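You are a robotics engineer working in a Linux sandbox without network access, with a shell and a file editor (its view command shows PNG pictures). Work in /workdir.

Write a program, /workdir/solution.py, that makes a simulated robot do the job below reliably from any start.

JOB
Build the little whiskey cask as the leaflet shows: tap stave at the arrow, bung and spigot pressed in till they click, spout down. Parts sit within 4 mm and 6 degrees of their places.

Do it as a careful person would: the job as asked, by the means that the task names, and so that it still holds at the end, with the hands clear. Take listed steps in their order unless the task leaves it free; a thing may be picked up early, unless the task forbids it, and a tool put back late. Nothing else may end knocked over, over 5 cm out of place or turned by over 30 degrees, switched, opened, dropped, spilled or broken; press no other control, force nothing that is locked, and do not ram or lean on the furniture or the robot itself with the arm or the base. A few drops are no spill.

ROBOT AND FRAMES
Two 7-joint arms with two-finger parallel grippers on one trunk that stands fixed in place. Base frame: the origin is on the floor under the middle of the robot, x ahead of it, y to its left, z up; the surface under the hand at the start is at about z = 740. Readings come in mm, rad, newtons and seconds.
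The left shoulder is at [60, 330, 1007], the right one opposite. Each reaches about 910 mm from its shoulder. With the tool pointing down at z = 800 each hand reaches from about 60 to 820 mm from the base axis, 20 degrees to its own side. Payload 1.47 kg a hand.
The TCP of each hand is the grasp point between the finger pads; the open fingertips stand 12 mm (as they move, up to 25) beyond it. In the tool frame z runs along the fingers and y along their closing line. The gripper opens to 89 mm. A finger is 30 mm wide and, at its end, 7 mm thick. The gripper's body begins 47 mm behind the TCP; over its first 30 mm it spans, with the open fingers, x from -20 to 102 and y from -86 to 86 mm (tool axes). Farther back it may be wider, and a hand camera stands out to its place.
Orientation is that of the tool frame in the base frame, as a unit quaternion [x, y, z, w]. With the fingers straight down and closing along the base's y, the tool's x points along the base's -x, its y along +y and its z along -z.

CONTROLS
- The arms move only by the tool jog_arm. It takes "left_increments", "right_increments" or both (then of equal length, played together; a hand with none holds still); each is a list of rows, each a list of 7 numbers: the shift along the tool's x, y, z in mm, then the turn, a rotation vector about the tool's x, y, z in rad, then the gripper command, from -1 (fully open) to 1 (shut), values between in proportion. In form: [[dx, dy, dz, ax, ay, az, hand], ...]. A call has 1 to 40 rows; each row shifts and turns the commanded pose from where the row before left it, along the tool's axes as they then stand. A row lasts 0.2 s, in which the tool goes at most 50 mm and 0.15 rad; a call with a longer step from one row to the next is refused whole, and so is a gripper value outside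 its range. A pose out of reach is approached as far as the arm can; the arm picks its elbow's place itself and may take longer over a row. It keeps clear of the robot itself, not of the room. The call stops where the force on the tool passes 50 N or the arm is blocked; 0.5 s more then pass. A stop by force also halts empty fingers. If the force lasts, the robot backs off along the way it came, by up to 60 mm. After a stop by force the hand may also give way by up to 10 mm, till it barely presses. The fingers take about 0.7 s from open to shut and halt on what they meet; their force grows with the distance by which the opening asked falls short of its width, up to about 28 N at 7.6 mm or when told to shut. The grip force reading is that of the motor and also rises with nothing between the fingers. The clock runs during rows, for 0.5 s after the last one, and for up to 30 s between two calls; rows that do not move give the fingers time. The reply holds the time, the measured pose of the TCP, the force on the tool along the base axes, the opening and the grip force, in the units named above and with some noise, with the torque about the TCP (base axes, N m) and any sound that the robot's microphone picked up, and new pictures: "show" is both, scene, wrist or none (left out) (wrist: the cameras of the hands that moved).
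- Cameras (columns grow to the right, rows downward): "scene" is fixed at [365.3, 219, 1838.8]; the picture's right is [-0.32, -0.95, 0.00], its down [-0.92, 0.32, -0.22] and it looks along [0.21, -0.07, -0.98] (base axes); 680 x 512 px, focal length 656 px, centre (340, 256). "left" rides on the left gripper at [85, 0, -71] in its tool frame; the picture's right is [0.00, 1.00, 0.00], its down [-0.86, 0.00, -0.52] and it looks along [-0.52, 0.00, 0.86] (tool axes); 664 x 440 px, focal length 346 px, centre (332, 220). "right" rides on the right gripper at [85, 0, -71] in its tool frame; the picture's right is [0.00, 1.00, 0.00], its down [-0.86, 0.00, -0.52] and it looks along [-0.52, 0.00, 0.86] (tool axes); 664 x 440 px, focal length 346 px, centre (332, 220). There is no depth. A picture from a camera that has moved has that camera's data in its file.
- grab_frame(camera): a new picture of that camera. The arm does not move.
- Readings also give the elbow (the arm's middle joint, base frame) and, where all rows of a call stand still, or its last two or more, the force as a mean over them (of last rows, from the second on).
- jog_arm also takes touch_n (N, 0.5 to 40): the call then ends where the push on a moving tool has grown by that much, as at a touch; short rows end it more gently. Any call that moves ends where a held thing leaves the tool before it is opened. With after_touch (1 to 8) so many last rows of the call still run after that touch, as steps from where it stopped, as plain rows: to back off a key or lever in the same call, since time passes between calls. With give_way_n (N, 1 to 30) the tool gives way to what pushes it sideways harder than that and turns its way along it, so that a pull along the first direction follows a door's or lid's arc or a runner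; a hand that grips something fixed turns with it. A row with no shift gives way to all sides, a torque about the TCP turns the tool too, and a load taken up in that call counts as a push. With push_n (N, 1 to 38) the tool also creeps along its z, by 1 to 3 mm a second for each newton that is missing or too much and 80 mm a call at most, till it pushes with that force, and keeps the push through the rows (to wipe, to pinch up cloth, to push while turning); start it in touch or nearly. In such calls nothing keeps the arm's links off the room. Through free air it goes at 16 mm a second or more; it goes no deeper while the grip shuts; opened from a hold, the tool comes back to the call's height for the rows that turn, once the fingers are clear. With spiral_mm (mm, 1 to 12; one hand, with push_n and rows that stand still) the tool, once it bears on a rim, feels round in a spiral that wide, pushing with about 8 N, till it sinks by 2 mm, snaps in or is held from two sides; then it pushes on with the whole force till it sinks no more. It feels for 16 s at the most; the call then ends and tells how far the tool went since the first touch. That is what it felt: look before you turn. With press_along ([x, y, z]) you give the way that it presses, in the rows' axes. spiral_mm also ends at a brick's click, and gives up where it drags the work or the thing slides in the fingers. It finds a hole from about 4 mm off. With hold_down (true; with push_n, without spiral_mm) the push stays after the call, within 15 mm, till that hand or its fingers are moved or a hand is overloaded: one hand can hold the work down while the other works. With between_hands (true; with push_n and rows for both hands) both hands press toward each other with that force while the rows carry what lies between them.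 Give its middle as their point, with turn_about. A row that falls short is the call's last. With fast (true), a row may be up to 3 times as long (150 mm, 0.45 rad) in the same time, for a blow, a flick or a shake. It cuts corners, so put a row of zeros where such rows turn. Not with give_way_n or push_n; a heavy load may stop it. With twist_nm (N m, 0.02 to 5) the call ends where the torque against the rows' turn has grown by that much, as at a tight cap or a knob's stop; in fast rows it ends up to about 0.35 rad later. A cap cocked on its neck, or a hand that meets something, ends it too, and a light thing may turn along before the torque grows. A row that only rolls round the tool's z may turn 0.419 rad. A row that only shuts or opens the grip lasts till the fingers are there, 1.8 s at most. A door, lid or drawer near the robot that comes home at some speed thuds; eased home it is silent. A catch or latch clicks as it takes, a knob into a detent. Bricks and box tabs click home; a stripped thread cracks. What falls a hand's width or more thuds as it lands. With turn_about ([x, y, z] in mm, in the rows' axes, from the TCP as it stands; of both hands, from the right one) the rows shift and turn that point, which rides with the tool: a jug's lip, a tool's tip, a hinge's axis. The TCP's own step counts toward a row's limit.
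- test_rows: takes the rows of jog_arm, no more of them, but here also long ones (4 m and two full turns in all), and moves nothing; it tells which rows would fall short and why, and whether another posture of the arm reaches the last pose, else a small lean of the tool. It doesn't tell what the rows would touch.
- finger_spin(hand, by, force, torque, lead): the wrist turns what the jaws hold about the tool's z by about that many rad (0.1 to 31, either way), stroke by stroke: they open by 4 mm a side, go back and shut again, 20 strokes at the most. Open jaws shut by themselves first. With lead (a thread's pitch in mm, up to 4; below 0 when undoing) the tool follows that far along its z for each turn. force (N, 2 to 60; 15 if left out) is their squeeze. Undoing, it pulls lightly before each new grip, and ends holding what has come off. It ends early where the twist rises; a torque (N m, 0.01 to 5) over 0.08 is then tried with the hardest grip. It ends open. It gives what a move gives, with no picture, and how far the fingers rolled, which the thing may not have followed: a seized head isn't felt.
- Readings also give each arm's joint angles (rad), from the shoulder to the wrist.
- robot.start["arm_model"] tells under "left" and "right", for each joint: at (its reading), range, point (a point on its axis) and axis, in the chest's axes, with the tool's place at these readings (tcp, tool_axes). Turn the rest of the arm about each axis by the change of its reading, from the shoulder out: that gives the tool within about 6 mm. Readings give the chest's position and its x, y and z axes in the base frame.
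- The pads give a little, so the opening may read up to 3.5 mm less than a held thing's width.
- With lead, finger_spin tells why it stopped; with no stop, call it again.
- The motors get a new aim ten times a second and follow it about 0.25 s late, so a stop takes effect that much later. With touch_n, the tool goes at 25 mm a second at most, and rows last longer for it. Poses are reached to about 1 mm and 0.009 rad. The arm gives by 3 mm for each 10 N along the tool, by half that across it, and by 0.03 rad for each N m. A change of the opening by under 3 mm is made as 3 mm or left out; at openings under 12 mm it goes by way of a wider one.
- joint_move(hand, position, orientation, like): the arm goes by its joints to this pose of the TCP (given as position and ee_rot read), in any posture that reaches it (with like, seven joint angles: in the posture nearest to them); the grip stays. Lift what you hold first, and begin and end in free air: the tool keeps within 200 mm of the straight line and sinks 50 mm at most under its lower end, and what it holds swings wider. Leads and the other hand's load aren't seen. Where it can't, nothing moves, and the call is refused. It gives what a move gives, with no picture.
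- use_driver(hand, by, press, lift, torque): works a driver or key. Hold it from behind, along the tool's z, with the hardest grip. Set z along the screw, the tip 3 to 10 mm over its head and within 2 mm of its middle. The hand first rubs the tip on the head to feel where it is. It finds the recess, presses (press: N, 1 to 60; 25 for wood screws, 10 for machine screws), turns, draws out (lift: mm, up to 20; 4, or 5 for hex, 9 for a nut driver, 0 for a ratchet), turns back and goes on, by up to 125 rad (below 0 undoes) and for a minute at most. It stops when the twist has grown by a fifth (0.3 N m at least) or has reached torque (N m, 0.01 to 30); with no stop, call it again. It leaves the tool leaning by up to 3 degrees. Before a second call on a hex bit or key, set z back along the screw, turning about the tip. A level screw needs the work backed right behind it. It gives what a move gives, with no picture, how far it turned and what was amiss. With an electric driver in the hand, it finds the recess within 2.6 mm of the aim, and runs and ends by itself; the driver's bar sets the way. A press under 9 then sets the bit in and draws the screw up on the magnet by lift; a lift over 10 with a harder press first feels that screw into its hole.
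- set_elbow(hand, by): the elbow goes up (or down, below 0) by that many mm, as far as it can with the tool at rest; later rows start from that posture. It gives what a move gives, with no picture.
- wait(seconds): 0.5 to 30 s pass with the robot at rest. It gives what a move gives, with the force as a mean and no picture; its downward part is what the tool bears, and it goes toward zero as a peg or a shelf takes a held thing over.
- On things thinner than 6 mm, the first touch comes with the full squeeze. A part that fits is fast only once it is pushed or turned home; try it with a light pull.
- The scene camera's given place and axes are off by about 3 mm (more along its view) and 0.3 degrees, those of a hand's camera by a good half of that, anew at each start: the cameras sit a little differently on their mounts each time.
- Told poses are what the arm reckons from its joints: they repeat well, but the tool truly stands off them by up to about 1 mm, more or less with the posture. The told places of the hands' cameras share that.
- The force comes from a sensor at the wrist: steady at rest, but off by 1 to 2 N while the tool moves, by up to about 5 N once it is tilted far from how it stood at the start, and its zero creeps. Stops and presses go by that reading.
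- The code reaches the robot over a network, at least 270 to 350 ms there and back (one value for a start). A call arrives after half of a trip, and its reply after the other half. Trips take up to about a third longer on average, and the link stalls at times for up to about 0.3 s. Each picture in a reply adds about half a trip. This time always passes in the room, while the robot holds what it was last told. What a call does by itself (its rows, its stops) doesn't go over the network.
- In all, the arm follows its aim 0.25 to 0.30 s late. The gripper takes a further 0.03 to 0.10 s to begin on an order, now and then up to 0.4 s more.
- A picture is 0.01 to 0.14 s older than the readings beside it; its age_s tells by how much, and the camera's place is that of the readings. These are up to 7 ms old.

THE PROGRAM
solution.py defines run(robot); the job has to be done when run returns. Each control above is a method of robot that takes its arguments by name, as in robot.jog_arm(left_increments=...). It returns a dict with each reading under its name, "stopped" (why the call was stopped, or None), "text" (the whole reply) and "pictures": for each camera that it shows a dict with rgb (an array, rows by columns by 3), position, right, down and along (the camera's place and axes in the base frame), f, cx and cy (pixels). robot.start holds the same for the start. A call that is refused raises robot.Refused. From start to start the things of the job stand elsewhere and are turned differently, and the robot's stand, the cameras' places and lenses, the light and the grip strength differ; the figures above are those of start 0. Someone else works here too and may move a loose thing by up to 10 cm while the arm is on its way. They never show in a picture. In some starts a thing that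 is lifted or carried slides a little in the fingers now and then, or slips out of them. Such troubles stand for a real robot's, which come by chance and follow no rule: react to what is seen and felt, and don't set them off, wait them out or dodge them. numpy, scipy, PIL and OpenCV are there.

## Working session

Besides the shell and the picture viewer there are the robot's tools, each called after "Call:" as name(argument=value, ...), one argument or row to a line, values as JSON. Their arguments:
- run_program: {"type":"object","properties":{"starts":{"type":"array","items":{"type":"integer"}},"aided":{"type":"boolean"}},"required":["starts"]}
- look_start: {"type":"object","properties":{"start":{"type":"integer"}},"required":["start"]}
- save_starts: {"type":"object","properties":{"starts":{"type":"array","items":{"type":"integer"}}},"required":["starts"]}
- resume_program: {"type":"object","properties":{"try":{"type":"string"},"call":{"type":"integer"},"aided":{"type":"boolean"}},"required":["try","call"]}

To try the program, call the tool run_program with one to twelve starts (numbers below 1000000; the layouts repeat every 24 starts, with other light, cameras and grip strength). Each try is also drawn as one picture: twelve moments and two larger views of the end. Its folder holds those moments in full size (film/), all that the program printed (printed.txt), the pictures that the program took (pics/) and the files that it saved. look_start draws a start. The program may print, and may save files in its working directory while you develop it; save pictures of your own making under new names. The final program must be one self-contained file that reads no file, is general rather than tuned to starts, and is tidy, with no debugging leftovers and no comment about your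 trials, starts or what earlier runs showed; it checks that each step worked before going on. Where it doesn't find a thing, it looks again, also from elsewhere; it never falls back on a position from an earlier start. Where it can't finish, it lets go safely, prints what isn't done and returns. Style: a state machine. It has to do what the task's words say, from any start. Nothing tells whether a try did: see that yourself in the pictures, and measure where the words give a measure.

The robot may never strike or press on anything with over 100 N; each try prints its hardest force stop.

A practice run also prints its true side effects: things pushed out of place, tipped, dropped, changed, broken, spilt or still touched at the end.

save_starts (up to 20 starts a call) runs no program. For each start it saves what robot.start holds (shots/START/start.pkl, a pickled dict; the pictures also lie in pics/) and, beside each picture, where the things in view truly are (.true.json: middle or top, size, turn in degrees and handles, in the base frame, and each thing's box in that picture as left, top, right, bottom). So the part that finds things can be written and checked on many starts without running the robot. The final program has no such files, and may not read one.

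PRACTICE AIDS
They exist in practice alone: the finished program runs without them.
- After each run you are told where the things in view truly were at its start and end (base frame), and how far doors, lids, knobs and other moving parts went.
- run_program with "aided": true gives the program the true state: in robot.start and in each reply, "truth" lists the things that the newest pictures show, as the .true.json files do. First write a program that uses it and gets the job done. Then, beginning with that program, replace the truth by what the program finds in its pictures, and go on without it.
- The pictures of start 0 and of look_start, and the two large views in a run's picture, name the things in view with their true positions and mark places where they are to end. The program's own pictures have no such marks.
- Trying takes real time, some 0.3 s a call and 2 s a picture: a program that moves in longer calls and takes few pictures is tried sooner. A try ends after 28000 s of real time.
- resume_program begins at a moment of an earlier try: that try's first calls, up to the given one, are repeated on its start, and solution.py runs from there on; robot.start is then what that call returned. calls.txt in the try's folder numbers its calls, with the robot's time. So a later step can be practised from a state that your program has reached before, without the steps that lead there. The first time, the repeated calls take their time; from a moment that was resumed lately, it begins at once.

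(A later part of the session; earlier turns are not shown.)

```bash
cd /workdir; cat src/50_move.py
```

```text
# ---------------------------------------------------------------- moving an arm

class Trouble(Exception):
    """A step didn't work out; the job goes on by looking again."""


class Arm:
    """One arm: its readings, its camera, what it holds, and its moves."""

    def __init__(self, robot, side, reading):
        self.robot, self.side, self.reading = robot, side, reading
        self.chain = Chain(side, reading)
        self.camera = inv(self.tool) @ camera_pose(reading["pictures"][side])
        self.mount = np.eye(4)  # the camera's true pose in its told frame
        self.post = None  # the same, trued up on the stand, for as long as the arm stays still to watch
        self.aim, self.landings = self.tool, 2  # the commanded pose, and how many free moves bear it out
        self.trail = []  # the poses that lead back into free air
        self.opening = WIDE
        self.held = None  # a Thing with its pose in the tool's frame
        self.held_width = 0.0
        self.clicked = False
        self.failures = []  # tool poses at which taking hold went wrong
        self.other = None

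    @property
    def tool(self):
        return pose(self.reading[self.side + "_position"],
                    Rotation.from_quat(self.reading[self.side + "_ee_rot"]).as_matrix())

    @property
    def q(self):
        return np.array(self.reading[self.side + "_joint angles"], float)

    @property
    def width(self):
        return float(np.clip(self.reading[self.side + "_width"], 0, WIDE))

    @property
    def force(self):
        return np.array(self.reading[self.side + "_force"], float)

    @property
    def holds(self):
        return self.held is not None and self.width > 0.45 * self.held_width - 1

    @property
    def busy(self):
        """Whether the hand holds something or is down among the things, so that it can't make way."""
        return bool(self.held or self.trail)

    @property
    def load(self):
        """What it holds, in the base frame."""
        return Thing(self.held.kind, self.tool @ self.held.pose, self.held.score)

    def boxes(self):
        return np.concatenate([finger_boxes(self.width), body_boxes(self.width)])

    def shuns(self, t):
        """What it costs to try again much as before."""
        return 3.0 * sum(np.dot(apart(t, failed), (1, 60)) < 25 for failed in self.failures)

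    def crowded(self, postures):
        """Whether the other arm is in the way of the postures."""
        mine, radii = self.chain.balls(np.array(postures), True)
        theirs, more = self.other.chain.balls(self.other.q, True)
        return (norm(mine[..., None, :] - theirs) - radii[:, None] - more).min() < 15

    def call(self, control, **arguments):
        try:
            reply = getattr(self.robot, control)(**arguments)
        except self.robot.Refused as refusal:
            raise Trouble(f"{control} was refused: {refusal}")
        self.reading.update({name: value for name, value in reply.items() if name != "pictures"})
        if any(sound in str(reply.get("heard")) for sound in ("click", "snap")):
            self.clicked = self.other.clicked = True
        self.post = None
        return reply

    def check_hold(self):
        if self.held is not None and not self.holds:
            raise Trouble(f"the {self.held.kind.name} slipped out of the {self.side} hand")

    def snap(self):
        """A new view from the hand's camera, with both hands and the other arm screened off."""
        picture = self.robot.grab_frame(camera=self.side)["pictures"][self.side]
        tool = camera_pose(picture) @ inv(self.camera)
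        self.reading[self.side + "_position"] = tool[:3, 3]
        self.reading[self.side + "_ee_rot"] = Rotation.from_matrix(tool[:3, :3]).as_quat()
        centres, radii = self.other.chain.balls(self.other.q)
        cubes = centres[:, None] + 0.8 * radii[:, None, None] * np.array([[-1], [1]])
        screens = [apply(self.tool, box_quads(self.boxes()[:11])), box_quads(cubes),
                   apply(self.other.tool, box_quads(self.other.boxes()))]
        return View(picture, self.mount if self.post is None else self.post, screens)

    def jog(self, poses, **options):
        """Plays the poses as rows; gives the reason of a stop, or None."""
        grip = float(np.clip(1 - 2 * self.opening / WIDE, -1, 1))
        for first in range(0, len(poses), 40):
            some = poses[first:first + 40]
            steps = [inv(a) @ b for a, b in zip([self.aim] + some, some)]
            rows = [[*step[:3, 3].tolist(), *Rotation.from_matrix(step[:3, :3]).as_rotvec().tolist(), grip]
                    for step in steps]
            stopped = self.call("jog_arm", **{self.side + "_increments": rows}, **options)["stopped"]
            # Each move lands a little off at random, so the aim is reckoned, and only eased toward the reading.
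            astray = stopped or "push_n" in options or apart(self.tool, some[-1])[0] > 3
            self.landings = 0 if astray else self.landings + 1
            self.aim = nudged(some[-1], offset(some[-1], self.tool) * max(0.3, 1 / (self.landings + 1)))
            self.check_hold()
            if stopped:
                return stopped
        return None

    def move(self, goal, stride=40.0, exact=False):
        """Straight to the goal through free air."""
        self.trail.append(self.tool)
        stopped = self.jog(line(self.aim, goal, stride))
        for _ in range(2 * exact):
            if not stopped and 0.9 < np.dot(apart(self.tool, goal), (1, 100)) < 15:
                stopped = self.jog([goal])
        if stopped or np.dot(apart(self.tool, goal), (1, 100)) > 15:
            self.aim = self.tool
            raise Trouble(f"the {self.side} hand didn't get there: {stopped or 'out of reach'}")

    def feel(self, goal, touch=5.0, stride=3.0):
        """Slowly toward the goal till something pushes back; gives how much of the way is left."""
        start = self.tool
        self.trail.append(start)
        self.jog(line(self.aim, goal, stride, 0.03), touch_n=touch)
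        return float((goal - self.tool)[:3, 3] @ unit((goal - start)[:3, 3]))

    def press(self, way, force, poses=None, **options):
        """Plays the poses, or stands still, while pushing along a direction with so many newtons."""
        self.jog(poses or [self.aim] * 4, push_n=force, press_along=(way @ self.aim[:3, :3]).tolist(), **options)

    def shove(self, way, most):
        """Pushes ever harder along a direction, by so many mm at the most, and gives way to what pushes it aside."""
        start, rest = self.tool, self.force
        self.trail.append(start)
        for _ in range(32):
            felt = self.force - rest
            if self.clicked or -felt @ way > 42 or (self.tool - start)[:3, 3] @ way > most:
                break
            if self.jog([shifted(self.aim, 2 * way + np.clip(0.3 * (felt - way * (felt @ way)), -1.5, 1.5))]):
                break
        for _ in range(8):
            if norm(self.force - rest) > 3.5:
                self.jog([shifted(self.aim, 0.35 * (self.force - rest))])
        self.aim = self.tool

    def grip(self, opening):
        self.opening = float(np.clip(opening, 0, WIDE))
        self.jog([self.aim])

    def retreat(self):
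        """Back the way it came, into free air."""
        way, self.trail = [self.aim] + self.trail[::-1], []
        stopped = self.jog([t for a, b in zip(way, way[1:]) for t in line(a, b, 12)])
        # The arm's give under a push may have taken up some of the way.
        if len(way) > 1 and not stopped and apart(self.tool, way[-1])[0] > 4:
            self.jog(line(self.aim, way[-1], 12))

    def glides(self, room, goal):
        """The posture in which a straight move to the goal ends, if that move is clear."""
        q, path = self.q, [self.q]
        for t in line(self.tool, goal, 20, 0.1):
            q = self.chain.follow(q, t)
            if q is None or np.abs(q - path[-1]).max() > 0.25:
                return None
            path.append(q)
        return q if self.clear(room, path) else None

    def clear(self, room, path):
        """Whether a row of postures keeps its distance, which may be small only near its ends."""
        width = max(self.width, self.opening)
        first, last = (room.whole(self.chain, q, width, self.held) for q in (path[0], path[-1]))
        return all(room.whole(self.chain, path[k], width, self.held)
                   > min(18, first - 1 + 3 * k, last - 1 + 3 * (len(path) - 1 - k))
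                   for k in sorted(range(len(path)), key=lambda k: (k % 4, abs(2 * k - len(path)))))

    def sweep(self, a, b):
        """Postures on the joints' straight way from a to b."""
        count = int(np.abs(b - a) @ (700, 700, 450, 550, 300, 380, 130) / 45) + 3
        return np.linspace(a, b, count)

    def raised(self, q, by):
        t = self.chain.tool(q)
        inward = unit((self.chain.shoulder - t[:3, 3]) * (1, 1, 0)) * 0.4 * by * (q[3] < 1.3)
        for step in line(t, shifted(t, by * Z + inward), 25):
            q = self.chain.follow(q, step) if q is not None else None
        return q

    def route(self, room, goal):
        """Postures to pass through on a clear way to the goal posture, or None."""
        start, random = self.q, np.random.default_rng(0)
        ends = [[q for q in (end, self.raised(end, 70), self.raised(end, 150)) if q is not None]
                for end in (start, goal)]
        middle = (ends[0][-1] + ends[1][-1]) / 2
        vias = [middle * (1, 1, 0.5, 1, 0.5, 1, 1) - (0, lift, 0, 0, 0, 0, 0) + random.normal(size=7) * spread
                for lift, spread in [(0.25, 0), (0.5, 0), (0.8, 0)] + [(0.4, 0.35)] * 30]
        vias = [q for q in vias if self.chain.leeway(q) > 0.2]
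        known = {}

        def passable(a, b):
            key = a.tobytes() + b.tobytes()
            if key not in known:
                known[key] = a is b or self.clear(room, self.sweep(a, b))
            return known[key]

        for via in [None] + vias:
            if via is not None and room.whole(self.chain, via, self.opening, self.held) < 20:
                continue
            for a, b in itertools.product(*ends):
                way = [start, a] + ([] if via is None else [via]) + [b, goal]
                if all(passable(*leg) for leg in zip(way, way[1:])):
                    return [q for before, q in zip(way, way[1:]) if q is not before]
        return None

    def swing(self, goal, halvings=4):
        """By the joints to a posture; in halves where the tool would stray far from the line, or finds no way."""
        t, path = self.chain.tool(goal), self.chain.links(np.linspace(self.q, goal, 13))[3]
        try:
            stray = norm(path - np.linspace(path[0], path[-1], 13)).max()
            if stray > 150 or path[:, 2].min() < path[[0, -1], 2].min() - 35:
                raise Trouble(f"the {self.side} hand would swing too wide")
            stopped = self.call("joint_move", hand=self.side, position=t[:3, 3].tolist(),
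                                orientation=Rotation.from_matrix(t[:3, :3]).as_quat().tolist(),
                                like=goal.tolist())["stopped"]
        except Trouble:
            if not halvings:
                raise
            self.swing((self.q + goal) / 2, halvings - 1)
            return self.swing(goal, halvings - 1)
        self.aim, self.landings = (self.tool, 0) if stopped else (nudged(t, offset(t, self.tool) / 2), 1)
        self.check_hold()
        if stopped:
            raise Trouble(f"the {self.side} arm was stopped: {stopped}")

    def travel(self, room, goal):
        """To a posture, or one much like it, clear of the room; gives whether there was a way."""
        t, self.trail = self.chain.tool(goal), []
        glide = self.glides(room, t) if apart(self.tool, t)[1] < 1.2 else None
        if glide is not None and np.abs(glide - goal).max() < 0.45:
            self.move(t)
            self.trail = []
            if np.abs(self.q - goal).max() < 0.7:
                return True
        way = self.route(room, goal)
        if way is None:
            self.escape(room)
            way = self.route(room, goal)
        for q in way or []:
            self.swing(q)
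        return way is not None

    def escape(self, room):
        """The short straight move that wins most distance from what is round the hand."""
        width, back = max(self.width, self.opening), -self.tool[:3, 2]
        inward = unit((self.chain.shoulder - self.tool[:3, 3]) * (1, 1, 0))
        best, most = None, -np.inf
        for way, by in itertools.product((back, Z, unit(Z + inward), inward), (30, 60, 100)):
            path, goal = [self.q], shifted(self.tool, by * way)
            for t in line(self.tool, goal, 10):
                path.append(None if path[-1] is None else self.chain.follow(path[-1], t))
            if path[-1] is not None:
                gaps = [room.whole(self.chain, q, width, self.held) for q in path]
                if min(gaps) > min(gaps[0] - 1.5, 6) and min(gaps) + gaps[-1] + by / 100 > most:
                    best, most = goal, min(gaps) + gaps[-1] + by / 100
        if best is not None:
            self.move(best, stride=15)
            self.trail = []

    def posture(self, room, t, onward=(), near=0.15):
        """The handiest clear posture for a tool pose from which the onward poses can be reached, and its cost."""
        if self.chain.slack(np.array([t, *onward])).min() < 1:
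            return None, np.inf
        postures, costs = self.chain.postures(t)
        if not len(postures):
            return None, np.inf
        costs = costs + near * np.abs(postures - self.q).max(1)
        k = np.argsort(costs)[:60]
        gaps = room.arm(self.chain, postures[k])
        costs = costs[k] + np.clip(30 - gaps, 0, None) / 15 + 1e3 * (gaps < 8)
        for j in np.argsort(costs)[:9:4]:
            q = postures[k[j]] if costs[j] < 1e3 else None
            for a, b in zip([t, *onward], onward):
                for step in line(a, b, 30):
                    q = self.chain.follow(q, step) if q is not None else None
                if q is not None and room.arm(self.chain, q) < 8:
                    q = None
            if q is not None:
                return postures[k[j]], costs[j]
        return None, np.inf

    def viewpoint(self, room, hiders, target, eyes):
        """The handiest clear posture that has the camera look at the target from one of the eyes (place, cost)."""
        best, least = None, np.inf
        for eye, extra in sorted(eyes, key=lambda option: option[1]):
            if extra < least and hiders.sight(eye, target):
                for roll in np.arange(12) * np.pi / 6:
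                    camera = pose(eye, frame(target - eye, np.cross(Z, target - eye) + 1e-3 * Y) @ about(2, roll))
                    t = camera @ inv(CAMERA)
                    q, cost = self.posture(room, t, near=0.5)
                    if cost + extra < least and room.whole(self.chain, q, self.opening, self.held) > 15:
                        best, least = q, cost + extra
        return best
```

```bash
cd /workdir; cat src/70_bench.py
```

```text
# ---------------------------------------------------------------- what is known of the bench

# Camera places and the points that they look at, to see all of the bench from two sides at least.
SURVEY = {"right": [((400, -250), (440, -210)), ((580, -280), (600, -230)), ((720, -200), (770, -180)),
                    ((620, -40), (660, -60)), ((430, -50), (460, -80))],
          "left": [((390, 170), (440, 190)), ((570, 130), (590, 170)), ((740, 180), (770, 200)),
                   ((770, 450), (800, 430)), ((570, 490), (590, 430)), ((390, 460), (450, 410))]}
BENCH_LOW, BENCH_HIGH = np.array([240, -460, TABLE]), np.array([1020, 680, TABLE])
PARTS = {"head": 1, "iron hoop": 1, "copper hoop": 1, "brass hoop": 1, "spigot": 1, "bung": 1, "oak stave": 8}

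# The leaflet's steps, and each part's place in the stand's frame.
STEPS = ["tap stave"] + ["oak stave"] * 7 + ["iron hoop", "copper hoop", "brass hoop", "head", "bung", "spigot"]
IRON_STEP, HEAD_STEP, BUNG_STEP, SPIGOT_STEP = 8, 11, 12, 13
PLACES = [turn(2, (k - 2) * np.pi / 4) @ pose((0, APOTHEM + 9.1, GROOVE_FLOOR + 62.5)) for k in range(8)]
PLACES += [pose((GROOVE_FLOOR + height) * Z) for height in (69.3, 89.8, 111, 117, 145.3)]
PLACES += [pose((62.6, 0, 67.2), HALF_TURN)]
STAVE_TOPS, HEAD_TOP = GROOVE_FLOOR + 125, 28.3
CASK = Shape(*(apply(place, stave_rings()) for place in PLACES[:8]))
NEARBY = (1, 1, 1, 0.015, 0.015, 0.015)
GLARE = 0.55  # the share of a known thing's colour that glare may wash out


def sheet(rings, spacing=12.0):
    return surface_points(Shape(rings, spacing=1e3).quads, spacing)


class Bench:
    """The things on the bench, and the looking that keeps that knowledge fresh."""

    def __init__(self, robot):
        reading = dict(robot.start)
        self.left, self.right = Arm(robot, "left", reading), Arm(robot, "right", reading)
        self.left.other, self.right.other = self.right, self.left
        self.fixed = {}  # stand, rack, holder and leaflet by name
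        self.loose = []
        self.built = {}  # the parts of the cask by their steps
        # Until the bench has been seen, all the room that things could take up is out of bounds.
        self.bounds = np.concatenate([
            sheet([block((200, 1100), (-650, 750), [TABLE])[0], block((200, 1100), (-650, 750), [885])[0]]),
            sheet([block((780, 1100), (-650, 750), [TABLE])[0], block((930, 1100), (-650, 750), [1010])[0]])])
        self.side = 0.0  # how far to the right the job's things reach
        self.strays = np.zeros((0, 3))  # oak that no stave accounts for
        self.balks = []  # the middles of things at which taking hold went wrong
        self.troubles = 0  # since the last part went in

    @property
    def things(self):
        return [*self.fixed.values(), *self.loose, *self.built.values()]

    @property
    def stand(self):
        return self.fixed["stand"].pose

    @property
    def suspects(self):
        """While the tap stave isn't known, the staves that may be it."""
        known = any(thing.kind.name == "tap stave" for thing in self.things)
        return [] if known else [stave for stave in self.all_of("stave") if not stave.plain]

    def place(self, step):
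        return self.stand @ PLACES[step]

    def misplaced(self, step, thing):
        """How far a part is from a step's place, in mm and rad."""
        place = self.place(step)
        if thing.kind.round:
            place = pose(place[:3, 3], frame(place[:3, 2], thing.pose[:3, 0]))
        return np.array(apart(thing.pose, place))

    def all_of(self, name):
        return [thing for thing in self.loose if name in (thing.kind.name, thing.kind.family)]

    def room(self, arm, without=(), extra=(), alone=False, bounded=True):
        """What the arm has to keep clear of: things, bounds, the trunk and, unless alone, the other arm."""
        points, things = [self.bounds, self.strays] if bounded else [np.zeros((0, 3))], [*self.things, *extra]
        centres, radii = grid([-20], [0], np.arange(700, 1150, 80)), np.full(6, 150)
        if not alone:
            other = arm.other
            points.append(apply(other.tool, surface_points(box_quads(other.boxes()), 7)))
            things += [other.load] if other.held else []
            more = other.chain.balls(other.q)
            centres, radii = np.r_[centres, more[0]], np.r_[radii, more[1] + 10]
        return Room([thing for thing in things if thing not in without], np.concatenate(points), (centres, radii))

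    def screens(self, *shown):
        """The surfaces that may hide those things: all others, and what the hands hold."""
        loads = [arm.load for arm in (self.left, self.right) if arm.held]
        return quads_of([thing for thing in self.things if thing not in shown] + loads)

    # ------------------------------------------------------------ getting about

    def berth(self, arm):
        """A posture out of the way, high over the arm's own side; None if the arm is there, or there is none."""
        if abs(arm.tool[1, 3]) > 380 and arm.tool[2, 3] > 980:
            return None
        return arm.posture(self.room(arm),
                           pose((420, 430 * np.sign(arm.chain.shoulder[1]), 1030), frame(0.3 * X - Z, X)), near=0)[0]

    def reach(self, arm, q):
        """To a posture, with the other arm going aside first if need be; gives whether there was a clear way."""
        if arm.travel(self.room(arm), q):
            return True
        berth = None if arm.other.busy else self.berth(arm.other)
        return berth is not None and arm.other.travel(self.room(arm.other), berth) and arm.travel(self.room(arm), q)

    def bring(self, arm, q):
        if not self.reach(arm, q):
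            raise Trouble(f"no clear way for the {arm.side} arm")

    def park(self, arm):
        berth = self.berth(arm)
        if berth is not None:
            self.bring(arm, berth)

    def go(self, arm, q, onward=()):
        """To a posture; the other arm makes way for that and for the onward tool poses, if it can."""
        postures = [q]
        for t in [step for a, b in zip([arm.chain.tool(q), *onward], onward) for step in line(a, b)]:
            postures += [posture for posture in [arm.chain.follow(postures[-1], t)] if posture is not None]
        if not arm.other.busy and arm.crowded(postures + list(np.linspace(arm.q, q, 6)[1:])):
            self.park(arm.other)
        self.bring(arm, q)

    def look(self, arm, target, eyes, without=()):
        """A view of the target from the handiest of the eyes, or None where there is none."""
        q = arm.viewpoint(self.room(arm), self.room(arm, without, alone=True, bounded=False),
                          np.asarray(target, float), eyes)
        if q is None or not self.reach(arm, q):
            return None
        if not arm.held and arm.width < WIDE - 4:
            arm.grip(WIDE)
        return arm.snap()

    def side_view(self, arm, thing, away_from=()):
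        """A close view of a thing from a side that differs from those of the given eyes."""
        eyes = []
        for angle, (rise, distance) in itertools.product(np.arange(8) * np.pi / 4,
                                                         ((1.15, 215), (0.85, 230), (1.05, 290))):
            way = np.cos(rise) * heading(angle) + np.sin(rise) * Z
            likeness = max((way @ unit(eye - thing.middle) for eye in away_from), default=0)
            eyes.append((thing.middle + way * distance, 8 * max(0, likeness - 0.7) + (distance - 215) / 100))
        return self.look(arm, thing.middle, eyes, [thing])

    def close_views(self, arm, thing, views=()):
        """The views, and two more of the thing from other sides."""
        views = list(views)
        for _ in range(2):
            views += [v for v in [self.side_view(arm, thing, [v.eye for v in views])] if v]
        return views

    # ------------------------------------------------------------ surveying

    def sweep(self, arm, shift):
        self.park(arm.other)
        views = []
        for place, aim in SURVEY[arm.side]:
            eye = np.r_[np.add(place, shift), 1110]
            inward = unit((arm.chain.shoulder - eye) * (1, 1, 0))
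            views.append(self.look(arm, np.r_[aim, TABLE],
                                   [(eye + inward * by, by / 30) for by in (0, 25, 50, 90)], self.things))
        return [v for v in views if v]

    def search(self, name, views, most=1, least=0.5, height=135):
        """Only the hoops and the head are looked for as far right as the neighbouring kit."""
        low = BENCH_LOW if KINDS[name].family in ("hoop", "head") else np.maximum(BENCH_LOW, (0, -250, 0))
        return find(KINDS[name], views, low, BENCH_HIGH + height * Z, self.things, most, least)

    def forget_moved(self, views):
        """Drops from its lists what the views no longer show in its place."""
        if "stand" in self.fixed:
            stand = self.fixed["stand"]
            seen = refined(stand.kind, stand.pose, views, self.screens(stand))
            if seen.score < 0.3:
                seen = self.find_stand(views) or seen
            if seen.score > 0.2 and np.dot(apart(seen.pose, stand.pose), (1, 60)) > 2.5:
                self.move_stand(seen.pose)
        self.fixed = {name: thing for name, thing in self.fixed.items()
                      if name == "stand" or self.recheck(thing, views)}
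        self.loose = [thing for thing in self.loose if self.recheck(thing, views, 0.5)]
        for step in sorted(self.built, reverse=True):
            if step < BUNG_STEP and not self.recheck(self.built[step], views, 0.3):
                del self.built[step]
            elif step >= IRON_STEP:
                break  # what went in before is held fast by this part

    def find_stand(self, views):
        """The stand, turned so that its x axis points to the arrow's yellow label; or None."""
        label = grid((72, 78, 84), (-13, 13), [11])
        for stand in find(KINDS["stand"], views, BENCH_LOW, BENCH_HIGH + 45 * Z, (), 2, 0.22):
            screens = quads_of(self.loose)
            shares = [colour_share(LABEL, apply(stand.pose @ quarter, label), views, screens) for quarter in QUARTERS]
            if np.argmax(shares) == 0 and shares[0] > 0.2:
                return stand
        return None

    def find_fixed(self, views):
        stand = None if "stand" in self.fixed else self.find_stand(views)
        self.fixed.update({"stand": stand} if stand else {})
        for name, height in (("rack", 10), ("holder", 8), ("leaflet", 135)):
            if name not in self.fixed:
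                self.fixed.update({name: thing for thing in self.search(name, views, least=0.22, height=height)})

    def find_loose(self, views):
        """Looks for the parts that are neither built in nor known; gives the names of those still missing."""
        missing, tall = [], 135 + 55 * bool(self.built)
        for name, count in PARTS.items():
            kind = KINDS[name]
            count -= sum(thing.kind is kind or thing.kind.family == kind.family == "stave" for thing in self.things)
            if count > 0:
                least, height = (0.5, tall) if kind.family == "stave" else (0.38, tall if self.built else 60)
                found = self.search(name, views, count, least, height)
                self.loose += found
                missing += [name] * (count - len(found))
        self.tell_tap_stave(views)
        self.strays = np.zeros((0, 3))
        if "oak stave" in missing:
            self.strays = Hull(KINDS["oak stave"], views, BENCH_LOW, BENCH_HIGH + tall * Z, self.things).solid_points()
        return missing

    def find_built(self, views, missing):
        """Counts as built in what stands in its place; a stave, hard to find among others, is sought right there."""
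        for step in [step for step in range(len(STEPS)) if step not in self.built]:
            name, place = STEPS[step], self.place(step)
            near = [thing for thing in self.all_of(name) if norm((thing.pose - place)[:3, 3]) < 25]
            found = list(near)
            if step < IRON_STEP and (near or step == self.due and name in missing):
                seated = refined(KINDS[name], place, views, self.screens(*near), NEARBY)
                found += [seated] if seated.score > max([0.42] + [thing.score - 0.08 for thing in near]) else []
            for thing in found:
                if (self.misplaced(step, thing) < (10 if step >= BUNG_STEP else 4, 0.1)).all():
                    self.built[step], self.loose = thing, [other for other in self.loose if other not in near]
                    self.strays = self.strays[norm(self.strays - thing.middle) > 70]

    def search_cask(self, names, views):
        """Looks closely all round the cask for parts that lie on, in or against it."""
        middle, views = self.stand[:3, 3] + 70 * Z, list(views)
        for arm, angles in ((self.right, (-2.7, -1.6, -0.7)), (self.left, (2.7, 1.6, 0.7))):
            self.park(arm.other)
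            for angle in angles:
                eyes = [(middle + 270 * (np.cos(rise) * heading(angle + by) + np.sin(rise) * Z), rise + abs(by))
                        for rise in (0.75, 1.0, 1.2) for by in (0, 0.4 * np.sign(angle))]
                views += [v for v in [self.look(arm, middle, eyes, self.things)] if v]
        for name in names:
            self.loose += find(KINDS[name], views, middle - (135, 135, 70), middle + (135, 135, 135),
                               self.things, 1, 0.45, True)

    def search_strays(self, views):
        """Looks closely at the oak that no stave accounts for, and once more for the staves."""
        middle = self.strays[norm(self.strays - np.median(self.strays, 0)).argmin()]
        self.find_loose(views + self.close_views(self.left, Thing(KINDS["oak stave"], pose(middle))))

    def tell_tap_stave(self, views):
        """The tap stave is the one with round edges and brass where the boss would be."""
        signs = []
        for stave in self.suspects:
            screens = self.screens(stave)
            facing = [v for v in views if unit(apply(inv(stave.pose @ BOSS), v.eye))[2] > 0.2]
            t = fit(STAVE, stave.pose, facing, NEARBY, screens=screens)[0]
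            _, edges, shown = fit(BARE_BOSS, t, facing, PINNED, (1,), screens)
            brass = colour_share(BOSS_BRASS, apply(t @ BOSS, ring(8.8, 0.5, 10)), facing, screens)
            sign = edges * shown / (shown + 3) + 0.5 * brass
            stave.plain = shown > 40 and sign < 0.45
            signs.append((sign, stave))
        sign, likeliest = max(signs, key=lambda pair: pair[0], default=(0, None))
        if sign > 0.68:
            likeliest.kind = KINDS["tap stave"]
            for stave in self.all_of("oak stave"):
                stave.plain = True

    def search_tap_stave(self):
        """Looks from the front at the staves that may be the tap stave, till one is."""
        ways = np.concatenate([ring(np.cos(rise), np.sin(rise), 12) for rise in (0.6, 0.9, 1.2)])
        for stave in self.suspects:
            middle, front = (stave.pose @ BOSS)[:3, [3, 2]].T
            eyes = [(middle + 230 * way, 4 - 4 * way @ front)
                    for way in ways if way @ front > 0.3 and stave in self.suspects]
            self.tell_tap_stave([v for v in [self.look(self.left, middle, eyes, [stave])] if v])

    def set_bounds(self):
        """The wall behind the leaflet, the leaflet's props, and the neighbouring kit to the right of the parts."""
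        leaflet = self.fixed["leaflet"].pose
        foot, wall = leaflet[0, 3] - 100, leaflet[0, 3] + 105
        side = self.side = min(self.side, *(thing.dots[:, 1].min() - 32 for thing in self.things))
        self.bounds = np.concatenate([
            apply(leaflet, sheet([block((-94, 96), (-210, 210), [0])[0], block((55, 60), (-210, 210), [260])[0]], 7)),
            grid([wall], np.arange(-650, 750, 12), np.arange(TABLE, 1350, 12)),
            sheet(block((500, wall), (side - 350, side), (TABLE, 862))),
            sheet([block((foot, wall), (side - 450, side - 60), [TABLE])[0],
                   block((foot + 150, wall), (side - 450, side - 60), [1005])[0]])])

    def set_up_camera(self, arm, views):
        """Calibrates the hand's camera on the stand, seen with the hand turned three ways; gives the stand's pose."""
        self.park(arm.other)
        stand, room = self.fixed["stand"], self.room(arm)
        out = (stand.pose[:3, 3] - arm.chain.shoulder) * (1, 1, 0)
        middle = stand.pose[:3, 3] - unit(out) * max(0, norm(out) - 650)
        views = list(views)
        for angle in (-1.6, 0, 1.6):
            for height in (150, 190, 230):
                q, _ = arm.posture(room, pose(middle + height * Z, frame(-Z, heading(bearing(out) + angle))))
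                if q is not None and room.whole(arm.chain, q, WIDE, None) > 15:
                    self.bring(arm, q)
                    views.append(arm.snap())
                    break
        t, arm.mount, _ = calibrate(STAND, stand.pose, views, arm.mount, self.screens(stand), tool=inv(arm.camera))
        return t

    # ------------------------------------------------------------ keeping track

    def refit(self, thing, views, least=0.45):
        """Moves a thing to where the views show it, if they bear it out nearby; the last view has to agree."""
        screens = self.screens(thing)
        new = (settled if thing in self.loose else refined)(thing.kind, thing.pose, views, screens, tint=GLARE)
        if thing.kind.family == "stave" and apart(new.pose, thing.pose)[1] > 2:
            # The other way round, it has to fit as well as it did before, or else much better than it does as it was.
            kept = refined(thing.kind, thing.pose, views, screens, tint=GLARE)
            new = kept if kept.score > new.score - np.clip(thing.score - new.score, 0, 0.12) else new
        shown = views[-1].shown_edges(thing.kind.shape, new.pose, screens)
        agreed = views[-1].agreement(thing.kind.shape, new.pose, shown) + 5 > 0.7 * least * shown[1].sum()
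        if new.score > least and agreed:
            thing.pose, thing.score = new.pose, new.score
        return new.score > least and agreed

    def recheck(self, thing, views, least=0.22):
        """Whether the views leave a thing where it was; its pose follows what they show of a small shift."""
        screens, core = self.screens(thing), thing.core
        shown = sum(sample(v.open, v.project(core[~v.hidden(core, screens)])).sum() for v in views) / len(core)
        if shown < 0.9:
            return True
        new = refined(thing.kind, thing.pose, views, screens,
                      np.minimum(NEARBY, thing.kind.slack).tolist(), tint=GLARE / 2)
        if new.score > max(0.45, 0.8 * thing.score) and thing not in self.built.values():
            thing.pose = new.pose
        return new.score > least

    def move_stand(self, t):
        motion = t @ inv(self.stand)
        for thing in (self.fixed["stand"], *self.built.values()):
            thing.pose = motion @ thing.pose

    def watch(self, arm, sure=False):
        """Has the arm's camera watch the stand from its own side, and follows the stand if that has shifted."""
        stand, sign, posted = self.fixed["stand"], np.sign(arm.chain.shoulder[1]), arm.post is not None
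        eyes = [(stand.pose[:3, 3] + heading(sign * angle) * out + 0.58 * out * Z, abs(angle - 1.95) + (out - 345) / 60)
                for angle in (1.95, 1.7, 2.2, 1.45) for out in (345, 420)]
        view = arm.snap() if posted else self.look(arm, stand.pose[:3, 3] + (-45, -20 * sign, 120), eyes, self.things)
        if view is None:
            raise Trouble(f"the {arm.side} camera has no place to watch from")
        screens = self.screens(stand)
        seen = refined(stand.kind, stand.pose, [view], screens)
        if seen.score < 0.2:
            raise Trouble("the stand isn't where it was")
        if np.dot(apart(seen.pose, stand.pose), (1, 60)) > (1.5 if posted else 4) and not sure:
            # One slanting view can't tell a shift for certain.
            views = self.close_views(arm, stand, [view])
            seen = max((refined(stand.kind, t, views, screens) for t in (stand.pose, seen.pose)),
                       key=lambda thing: thing.score)
            if np.dot(apart(seen.pose, stand.pose), (1, 60)) > (1.5 if posted or len(views) > 1 else 7):
                self.move_stand(seen.pose)
            return self.watch(arm, True)
        if not posted:
            arm.post = calibrate(STAND, stand.pose, [view], arm.mount, screens, PINNED)[1]

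    def check_load(self, arm, views):
        """Measures how the held thing sits between the fingers."""
        arm.check_hold()
        kind, tool = arm.held.kind, arm.tool
        screens, pads = quads_of(self.things), pose(Z * (fingertip(arm.width) - 12))
        best = refined(kind, arm.load.pose, views, screens, IN_HAND, tool[:3, :3], GLARE)
        # Less proof of a slip is asked once something has gone wrong.
        proof = 0 if self.troubles % 2 else min(0.57, best.score + 0.16)
        for angle, slide in itertools.product((0, 0.1, -0.1, 0.22, -0.22, 0.4, -0.4), (0, 5, 11, 18)):
            if best.score < 0.62 and (angle or slide) and slide < kind.size / 5:
                t = shifted(tool @ pads @ turn(1, angle) @ inv(pads) @ arm.held.pose, -slide * Z)
                thing = refined(kind, t, views, screens, IN_HAND, tool[:3, :3], GLARE)
                best = thing if thing.score > max(best.score + 0.03, proof) else best
        if best.score < 0.28:
            raise Trouble(f"the {kind.name} can't be made out in the hand")
        arm.held = Thing(kind, inv(tool) @ best.pose, best.score)
```

```bash
cd /workdir; cat src/80_job.py
```

```text
# ---------------------------------------------------------------- the job

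SURVEY_SHIFTS = [(0, 0), (-45, 40), (35, -45), (-40, -45), (30, 50)]


class Job(Planner):
    """The state machine: each state is a method that gives the name of the next."""

    def __init__(self, robot):
        super().__init__(robot)
        self.hand, self.thing, self.plan, self.action = self.left, None, None, None
        self.surveys, self.calibrated = 0, False
        self.moves = 0  # since the last part went in
        self.home = {BUNG_STEP: False, SPIGOT_STEP: False}  # whether these have clicked

    def step(self, state):
        try:
            return getattr(self, state)()
        except (Trouble, ValueError) as trouble:  # the latter where the pictures leave a fit nothing to go by
            print(f"{state}: {trouble}")
            self.troubles += 1
            return "recover" if self.troubles < 12 else "give_up"

    @property
    def unpressed(self):
        """The steps whose parts are in their holes but haven't clicked."""
        return [step for step, home in self.home.items() if step in self.built and not home]

    def onward(self):
        return "push_home" if self.unpressed else "inspect" if self.due is None else "choose"

    def build_in(self, step, thing):
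        self.built[step] = thing
        if step not in self.unpressed:
            thing.pose = self.place(step)
            self.moves = self.troubles = 0
        return self.onward()

    # ------------------------------------------------------------ finding and taking

    def survey(self):
        """Looks over the whole bench, each time from other places."""
        shift = SURVEY_SHIFTS[self.surveys % len(SURVEY_SHIFTS)]
        self.surveys += 1
        views = {arm: self.sweep(arm, shift) for arm in (self.right, self.left)}
        both = views[self.left] + views[self.right]
        self.forget_moved(both)
        self.find_fixed(both)
        if "stand" not in self.fixed or "leaflet" not in self.fixed:
            raise Trouble("the stand or the leaflet isn't in sight")
        missing = self.find_loose(both)
        self.set_bounds()
        if self.calibrated and STEPS[self.due or 0] in missing and not self.all_of(STEPS[self.due or 0]):
            self.search_cask(missing, both)
        if not self.calibrated:
            self.move_stand(self.set_up_camera(self.left, views[self.left]))
            self.set_up_camera(self.right, views[self.right])
            self.calibrated = True
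            for thing in self.things:
                if thing is not self.fixed["stand"]:
                    self.refit(thing, views[self.left if thing.middle[1] > 0 else self.right], 0.2)
            self.find_loose(both)
            self.set_bounds()
        self.find_built(both, missing)
        if len(self.strays):
            self.search_strays(both)
        return self.onward()

    def choose(self):
        self.moves += 1
        if self.moves > 28:
            return "give_up"
        self.search_tap_stave()
        move = self.next_move()
        if move is None:
            if self.troubles % 2:  # what is known of them may be wrong: find them anew
                self.loose = [thing for thing in self.loose if thing.kind.family != KINDS[STEPS[self.due]].family]
            raise Trouble(f"no {STEPS[self.due]} can be taken")
        self.hand, self.thing, self.plan, self.action = move
        return "approach"

    def approach(self):
        """Looks at the thing from the side and from over it, and plans anew on what shows."""
        arm, thing = self.hand, self.thing
        if arm.crowded([self.action.posture]):
            self.park(arm.other)
        views = [v for v in [self.side_view(arm, thing, [(self.action.above @ CAMERA)[:3, 3]])] if v]
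        for look in range(3):
            self.go(arm, self.action.posture, [self.action.poses[k] for k in (0, -2, -1)])
            views.append(arm.snap())
            if not self.refit(thing, views):
                self.loose.remove(thing)
                raise Trouble(f"the {thing.kind.name} isn't where it was")
            for other in [*self.loose, *self.fixed.values()] * (look == 0):
                near = other not in (thing, self.fixed["stand"]) and norm(other.middle - thing.middle) < 190
                if near and not self.recheck(other, views):
                    raise Trouble(f"the {other.kind.name} isn't where it was")
            self.action = self.plan()
            if self.action is None:
                return "choose"
            if np.dot(apart(arm.tool, self.action.above), (1, 100)) < 25:
                break
        else:
            self.go(arm, self.action.posture, [self.action.poses[k] for k in (0, -2, -1)])
        return "take" if isinstance(self.action, Grasp) else "slide"

    def take(self):
        arm, thing, grasp = self.hand, self.thing, self.action
        tool = grasp.poses[0]
        arm.failures.append(tool)
        self.balks.append(thing.middle)
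        arm.clicked = arm.other.clicked = False
        arm.opening = grasp.opening
        arm.move(grasp.above, stride=10)
        arm.grip(grasp.opening)
        arm.move(backed(tool, 36), stride=20, exact=True)
        unladen = arm.force[2]
        if arm.feel(tool, stride=5) > 2.5:
            raise Trouble(f"the fingers met something on the way to the {thing.kind.name}")
        arm.grip(0)
        if not -4.5 < arm.width - grasp.width < (2.5 if grasp.final else 5):
            arm.grip(grasp.opening)
            raise Trouble(f"the {thing.kind.name} isn't between the fingers as it should be")
        self.loose.remove(thing)
        arm.held, arm.held_width = Thing(thing.kind, inv(squared(thing.kind, grasp.pose))), grasp.width
        if not self.lift(thing, unladen, *grasp.poses):
            arm.held = None
            arm.grip(grasp.opening)
            arm.trail = [backed(arm.tool, 75)]
            raise Trouble(f"the {thing.kind.name} doesn't come free")
        arm.failures.pop()
        self.balks.pop()
        return "set_" + thing.kind.family if grasp.final else "set_down"

    def lift(self, thing, unladen, tool, free, lifted):
        """Lifts the load and gives whether it came alone; a stave leaning in a socket is righted first, or it jams."""
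        arm, heavy = self.hand, 2.5 if thing.kind.family == "stave" else 4.0
        foot = pose(apply(thing.pose, -55 * Z))
        socketed = thing.kind.family == "stave" and thing.tilt < 0.2 and foot[2, 3] > TABLE + 10.5
        for share in (0.7, 1.2, 0.3) if socketed else (0,):
            motion = foot @ nudged(SAME, np.r_[0, 0, 0, share * np.cross(thing.pose[:3, 2], Z)]) @ inv(foot)
            arm.trail = [lifted, motion @ free]
            for poses in (line(arm.aim, motion @ tool, 3) + line(motion @ tool, motion @ free, 6),
                          line(motion @ free, lifted, 25)):
                if arm.jog(poses) or unladen - arm.force[2] > heavy:
                    arm.jog(line(arm.aim, motion @ tool, 6))
                    break
            else:
                return True
        return False

    def slide(self):
        """Pushes the thing along with the fingertips, or presses them on it and draws it along."""
        arm, thing, slide = self.hand, self.thing, self.action
        start, *path, away = slide.poses
        arm.opening = slide.opening
        arm.move(slide.above, stride=10)
        arm.grip(slide.opening)
        arm.failures.append(start)
        if slide.pushed:
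            arm.move(line(slide.above, start, 1)[-22], stride=15, exact=True)
            if arm.feel(start, touch=4) > 1.5:
                raise Trouble(f"the fingertips met something behind the {thing.kind.name}")
            way = unit(slide.shift)
            thing.pose = shifted(thing.pose, way * max(0, norm(slide.shift) - arm.feel(path[0], touch=6, stride=4)))
            clear = shifted(arm.tool, -RUN_UP * way)
        else:
            arm.move(shifted(start, 9 * Z), stride=15, exact=True)
            if not 0.5 < arm.feel(shifted(start, -7 * Z), touch=3, stride=1.5) < 13:
                raise Trouble(f"the fingertips don't meet the {thing.kind.name} as they should")
            first = arm.aim
            arm.press(-Z, 5, [t @ inv(start) @ first for t in path])
            thing.pose, clear = slide.goal, shifted(arm.tool, 12 * Z)
        arm.trail = [shifted(away, (arm.tool - path[-1])[:3, 3]), clear]
        arm.retreat()
        views = [arm.snap()]
        views += [v for v in [self.side_view(arm, thing, [views[0].eye])] if v]
        if not self.refit(thing, views):
            self.loose.remove(thing)
            raise Trouble(f"the {thing.kind.name} didn't slide as it should")
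        return "choose"

    # ------------------------------------------------------------ setting parts in

    def both_views(self):
        return [self.hand.other.snap(), self.hand.snap()]

    def carry(self, ways):
        """Brings the load to the start of the best of the ways, under the other hand's eye; gives that way's poses."""
        arm, tool = self.hand, inv(self.hand.held.pose)
        if arm.other.post is not None:
            self.watch(arm.other)
        stand = self.stand
        _, q, poses = self.best_way(arm, self.room(arm, alone=True), tool, arm.held_width, ways(tool))
        if q is None:
            raise Trouble(f"there is no way on with the {arm.held.kind.name} as it is held")
        self.go(arm, q, [t @ tool for t in poses[1:]])
        if arm.other.post is None:
            self.watch(arm.other)
        if self.stand is not stand:
            raise Trouble("the stand has moved")
        return poses

    def sighted(self, shape, t, views, shown, slack=(2, 2, 1, 1e-3, 1e-3, 0.01)):
        """The motion that takes a shape from its pose to where the views show it, if they do."""
        seen, share, total = fit(shape, t, views, slack, screens=self.screens(*shown))
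        return seen @ inv(t) if share > 0.3 and total > 15 else SAME

    def hold_at(self, t, stride=20.0):
        self.hand.move(t @ inv(self.hand.held.pose), stride, exact=True)

    def feel_to(self, t, touch=5.0, stride=3.0):
        return self.hand.feel(t @ inv(self.hand.held.pose), touch, stride)

    def work_in(self, t, enough, width=3):
        """Feels the load toward a pose; where it catches more than enough short of that, feels round for the way in."""
        arm, way = self.hand, unit((t - self.hand.load.pose)[:3, 3])
        if self.feel_to(t, touch=5, stride=2) > enough:
            arm.press(way, 9, spiral_mm=width)
        if (t - arm.load.pose)[:3, 3] @ way > enough:
            raise Trouble(f"the {arm.held.kind.name} doesn't go in")

    def poke(self, arm, q, tool, way):
        """Sets the shut fingertips of an empty hand against the cask."""
        arm.failures.append(tool)
        self.go(arm, q, [tool])
        arm.move(shifted(tool, -9 * way), stride=10, exact=True)
        if not 0.5 < arm.feel(shifted(tool, 9 * way), touch=3, stride=1.5) < 17:
            raise Trouble(f"the {arm.side} fingertips don't meet the cask as they should")
        arm.failures.pop()

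    def hold_cask(self, arm):
        """Has an empty hand hold the cask against a push from the side; gives whether it can."""
        arm.grip(0)
        hold = self.plan_hold(arm)
        if hold is not None:
            self.poke(arm, *hold)
            for force in (12, 22, 32) if hold[2] @ Z < -0.5 else ():
                arm.press(-Z, force, hold_down=True)
        return hold is not None

    def let_go(self, play, back=50):
        """Opens the fingers by play and draws the hand back; gives the thing as it was left."""
        arm, thing = self.hand, self.hand.load
        arm.held = None
        arm.grip(arm.held_width + play)
        arm.trail = [backed(arm.aim, back)]
        arm.retreat()
        return thing

    def set_down(self):
        """Sets the load on the bench, to be taken anew."""
        arm = self.hand
        goal = self.carry(lambda tool: self.ways_down(arm, arm.load))[-1]
        for height in (8, 3):
            self.check_load(arm, self.both_views())
            self.hold_at(shifted(goal, height * Z))
        self.feel_to(shifted(goal, -0.8 * Z), touch=3, stride=1)
        kind = arm.held.kind
        thing = self.at_rest(kind, self.let_go(20 if kind.size > 100 else 10).pose)
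        thing.laid = thing.tilt > 1
        self.loose.append(thing)
        views = self.both_views()
        return "choose" if self.refit(thing, views) else self.seek(thing, views)

    def seek(self, thing, views):
        """Looks closely round the place where a thing should be, as it may have tipped or rolled."""
        views = views + self.close_views(self.hand, thing)
        self.loose.remove(thing)
        reach = thing.kind.size / 2 + 50
        found = find(thing.kind, views, np.maximum(thing.middle - reach, BENCH_LOW),
                     thing.middle + reach, self.things, 1, 0.5, True)
        if not found:
            raise Trouble(f"the {thing.kind.name} isn't where it should be")
        found[0].laid = thing.laid
        self.loose += found
        return "choose"

    def set_stave(self):
        """Down beside its neighbours, in toward the middle just over the rim, and down into the groove."""
        arm, step = self.hand, self.due
        start, low, slot = self.carry(functools.partial(self.ways_in, step))
        self.check_load(arm, self.both_views())
        self.hold_at(start)
        if self.feel_to(low, stride=5) > 3:
            raise Trouble("the stave met something on its way down")
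        views = self.both_views()
        self.check_load(arm, views)
        slot = self.sighted(STAND, self.stand, views[1:], [self.fixed["stand"]]) @ slot
        self.hold_at(slot @ pose((0, 5, 21)), stride=3)
        self.feel_to(slot @ pose((0, 0.5, 20.5)), touch=6, stride=1.5)
        self.work_in(slot @ pose(-1.2 * Z), 4, width=2)
        return self.confirm(step, self.let_go(10), (5, 0.09))

    def confirm(self, step, thing, limits=(3.5, 0.09)):
        """Checks by eye that the part sits in its place."""
        self.built[step], thing.score, views = thing, 0.0, self.both_views()
        for t in (thing.pose, self.place(step)):
            thing.pose = t
            if self.refit(thing, views, max(0.3, thing.score - 0.04)) and (self.misplaced(step, thing) < limits).all():
                return self.build_in(step, thing)
        del self.built[step]
        raise Trouble(f"the {thing.kind.name} isn't in its place")

    def centre_over(self, end, height, shape, t, shown):
        """Brings the load to a height over its end pose, going by how both cameras see it and its target."""
        for _ in range(2):
            views = self.both_views()
            self.check_load(self.hand, views)
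            goal = self.sighted(shape, t, views, shown) @ end
            self.hold_at(shifted(goal, height * Z), stride=10)
        return goal

    def set_hoop(self):
        """Level and centred over the staves; from there it slides down to its ledge."""
        step, staves = self.due, [self.built[k] for k in range(8)]
        end = self.carry(functools.partial(self.ways_in, step))[-1]
        end = self.centre_over(end, 7, CASK, self.stand, staves)
        if self.feel_to(end, touch=3, stride=1.5) > 3:
            raise Trouble("the hoop doesn't go over the staves")
        hoop = self.let_go(16)
        hoop.pose = self.place(step)
        return self.confirm(step, hoop)

    def set_head(self):
        staves = [self.built[k] for k in range(8)]
        end = self.carry(functools.partial(self.ways_in, HEAD_STEP))[-1]
        end = self.centre_over(end, 14, CASK, self.stand, staves)
        self.work_in(shifted(end, -1.5 * Z), 4.5)
        return self.confirm(HEAD_STEP, self.let_go(16))

    def set_bung(self):
        """Stands the bung in the head's hole; it is pressed home afterwards."""
        head = self.built[HEAD_STEP]
        end = self.carry(functools.partial(self.ways_in, BUNG_STEP))[-1]
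        rise = (end - self.place(BUNG_STEP))[2, 3]
        end = pose(apply(head.pose, (HEAD_TOP + rise) * Z), end[:3, :3])
        end = self.centre_over(end, 19 - rise, HEAD, head.pose, [head])
        self.work_in(end, 9.5 - rise)
        self.home[BUNG_STEP] = self.hand.clicked
        return self.confirm(BUNG_STEP, self.let_go(12), (10, 0.2))

    def line_up_spigot(self, end):
        """Measures how the spigot is held, and gives its end pose as both cameras see the tap stave."""
        views = self.both_views()
        self.check_load(self.hand, views)
        return self.sighted(TAP_STAVE, self.place(0), views, [self.built[0]]) @ end

    def set_spigot(self):
        """Pushes the spigot into the tap stave's boss, while the other hand holds the cask down."""
        arm = self.hand
        end = self.carry(functools.partial(self.ways_in, SPIGOT_STEP))[-1]
        goal = self.line_up_spigot(end)
        for aside in 0.8 * X + np.r_[[np.zeros(3)], ring(1.4, 0, 6), ring(2.6, 0, 9)]:
            self.hold_at(goal @ pose(-22 * X), stride=10)
            goal = self.line_up_spigot(end)
            aim = goal @ pose((0, aside[1], aside[0]))
            self.hold_at(aim @ pose(-21 * X), stride=5)
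            short = self.feel_to(aim, touch=4, stride=2)
            if short < 11:
                break
        else:
            raise Trouble("the spigot doesn't find its hole")
        if not arm.clicked and self.hold_cask(arm.other):
            arm.shove(goal[:3, 0], short + 7)
        self.home[SPIGOT_STEP] = arm.clicked
        spigot = self.let_go(10)
        arm.other.retreat()
        spigot.pose = self.place(SPIGOT_STEP) @ pose(X * min(0, apply(inv(goal), spigot.pose[:3, 3])[0]))
        return self.build_in(SPIGOT_STEP, spigot)

    def push_home(self):
        """Pushes the bung or spigot in with the fingertips till it clicks; one that won't is taken out and set anew."""
        step = self.unpressed[0]
        part, way = self.built[step], -Z if step == BUNG_STEP else self.place(step)[:3, 0]
        if self.troubles and (not self.refit(part, self.close_views(self.hand, part), 0.3)
                              or self.misplaced(step, part)[0] > 16):
            del self.built[step]
            raise Trouble(f"the {part.kind.name} is no longer in its hole")
        for arm in (self.hand, self.hand.other):
            arm.grip(0)
            push = self.plan_poke(arm, [(0, apply(part.pose, 15 * Z if step == BUNG_STEP else -27 * X), way)])
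            if push is not None:
                self.poke(arm, *push)
                if step == BUNG_STEP or self.hold_cask(arm.other):
                    arm.failures.append(push[1])
                    arm.shove(way, 16)
                    part.pose = shifted(part.pose, way * (way @ (arm.tool - push[1])[:3, 3]))
                    break
                arm.retreat()
        arm.retreat()
        arm.other.retreat()
        if not arm.clicked and self.troubles < 2:
            raise Trouble(f"the {part.kind.name} doesn't click")
        if not arm.clicked and (step == SPIGOT_STEP or self.misplaced(step, part)[0] > 2):
            self.loose.append(self.built.pop(step))
            return "choose"
        self.home[step] = True
        return self.build_in(step, part)

    def inspect(self):
        """Looks the finished cask over from both sides, and takes the hands away."""
        views = []
        for arm in (self.right, self.left):
            self.park(arm.other)
            self.watch(arm)
            views.append(arm.snap())
        self.park(self.left)
        doubtful = [part.kind.name for part in self.built.values() if not self.recheck(part, views)]
        print("The cask is built" + (", but these don't show clearly: " + ", ".join(doubtful) if doubtful else "."))
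        return "done"

    # ------------------------------------------------------------ when something goes wrong

    def recover(self):
        """Back into free air; then once more with what is held, or on with a new look at the bench."""
        for arm in (self.left, self.right):
            arm.held = arm.held if arm.holds else None
            arm.retreat()
        if not self.hand.held:
            return "survey"
        if self.troubles < 3 and self.action.final:
            return "set_" + self.hand.held.kind.family
        return "set_down" if self.troubles % 2 else "unload"

    def unload(self):
        """Lowers the load on a free spot till it touches, however it is held, and lets go."""
        arm = self.hand
        room = self.room(arm, alone=True)
        for place, _, _ in sorted(self.free_spots(arm, arm.load), key=lambda spot: -min(spot[2], 90)):
            for spin in SPINS:
                tool = pose(np.r_[place, TABLE + arm.held.kind.size + 45], spin[:3, :3] @ frame(-Z, X))
                low = shifted(tool, -(arm.held.kind.size + 18) * Z)
                q, _ = arm.posture(room, tool, [low])
                if q is not None and room.body(low, WIDE) > 8:
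                    self.go(arm, q, [low])
                    arm.feel(low, touch=3, stride=5)
                    self.let_go(20)
                    return "survey"
        raise Trouble(f"there is no place to put the {arm.held.kind.name}")

    def give_up(self):
        for way_out_of_it in (self.recover, lambda: self.hand.held and self.unload(), lambda: self.park(self.hand)):
            try:
                way_out_of_it()
            except Trouble as trouble:
                print(trouble)
        left = [name for step, name in enumerate(STEPS) if step not in self.built or step in self.unpressed]
        print("Not done:", ", ".join(left) or "the last check")
        return "done"


def run(robot):
    job, state = Job(robot), "survey"
    while state != "done":
        state = job.step(state)
```

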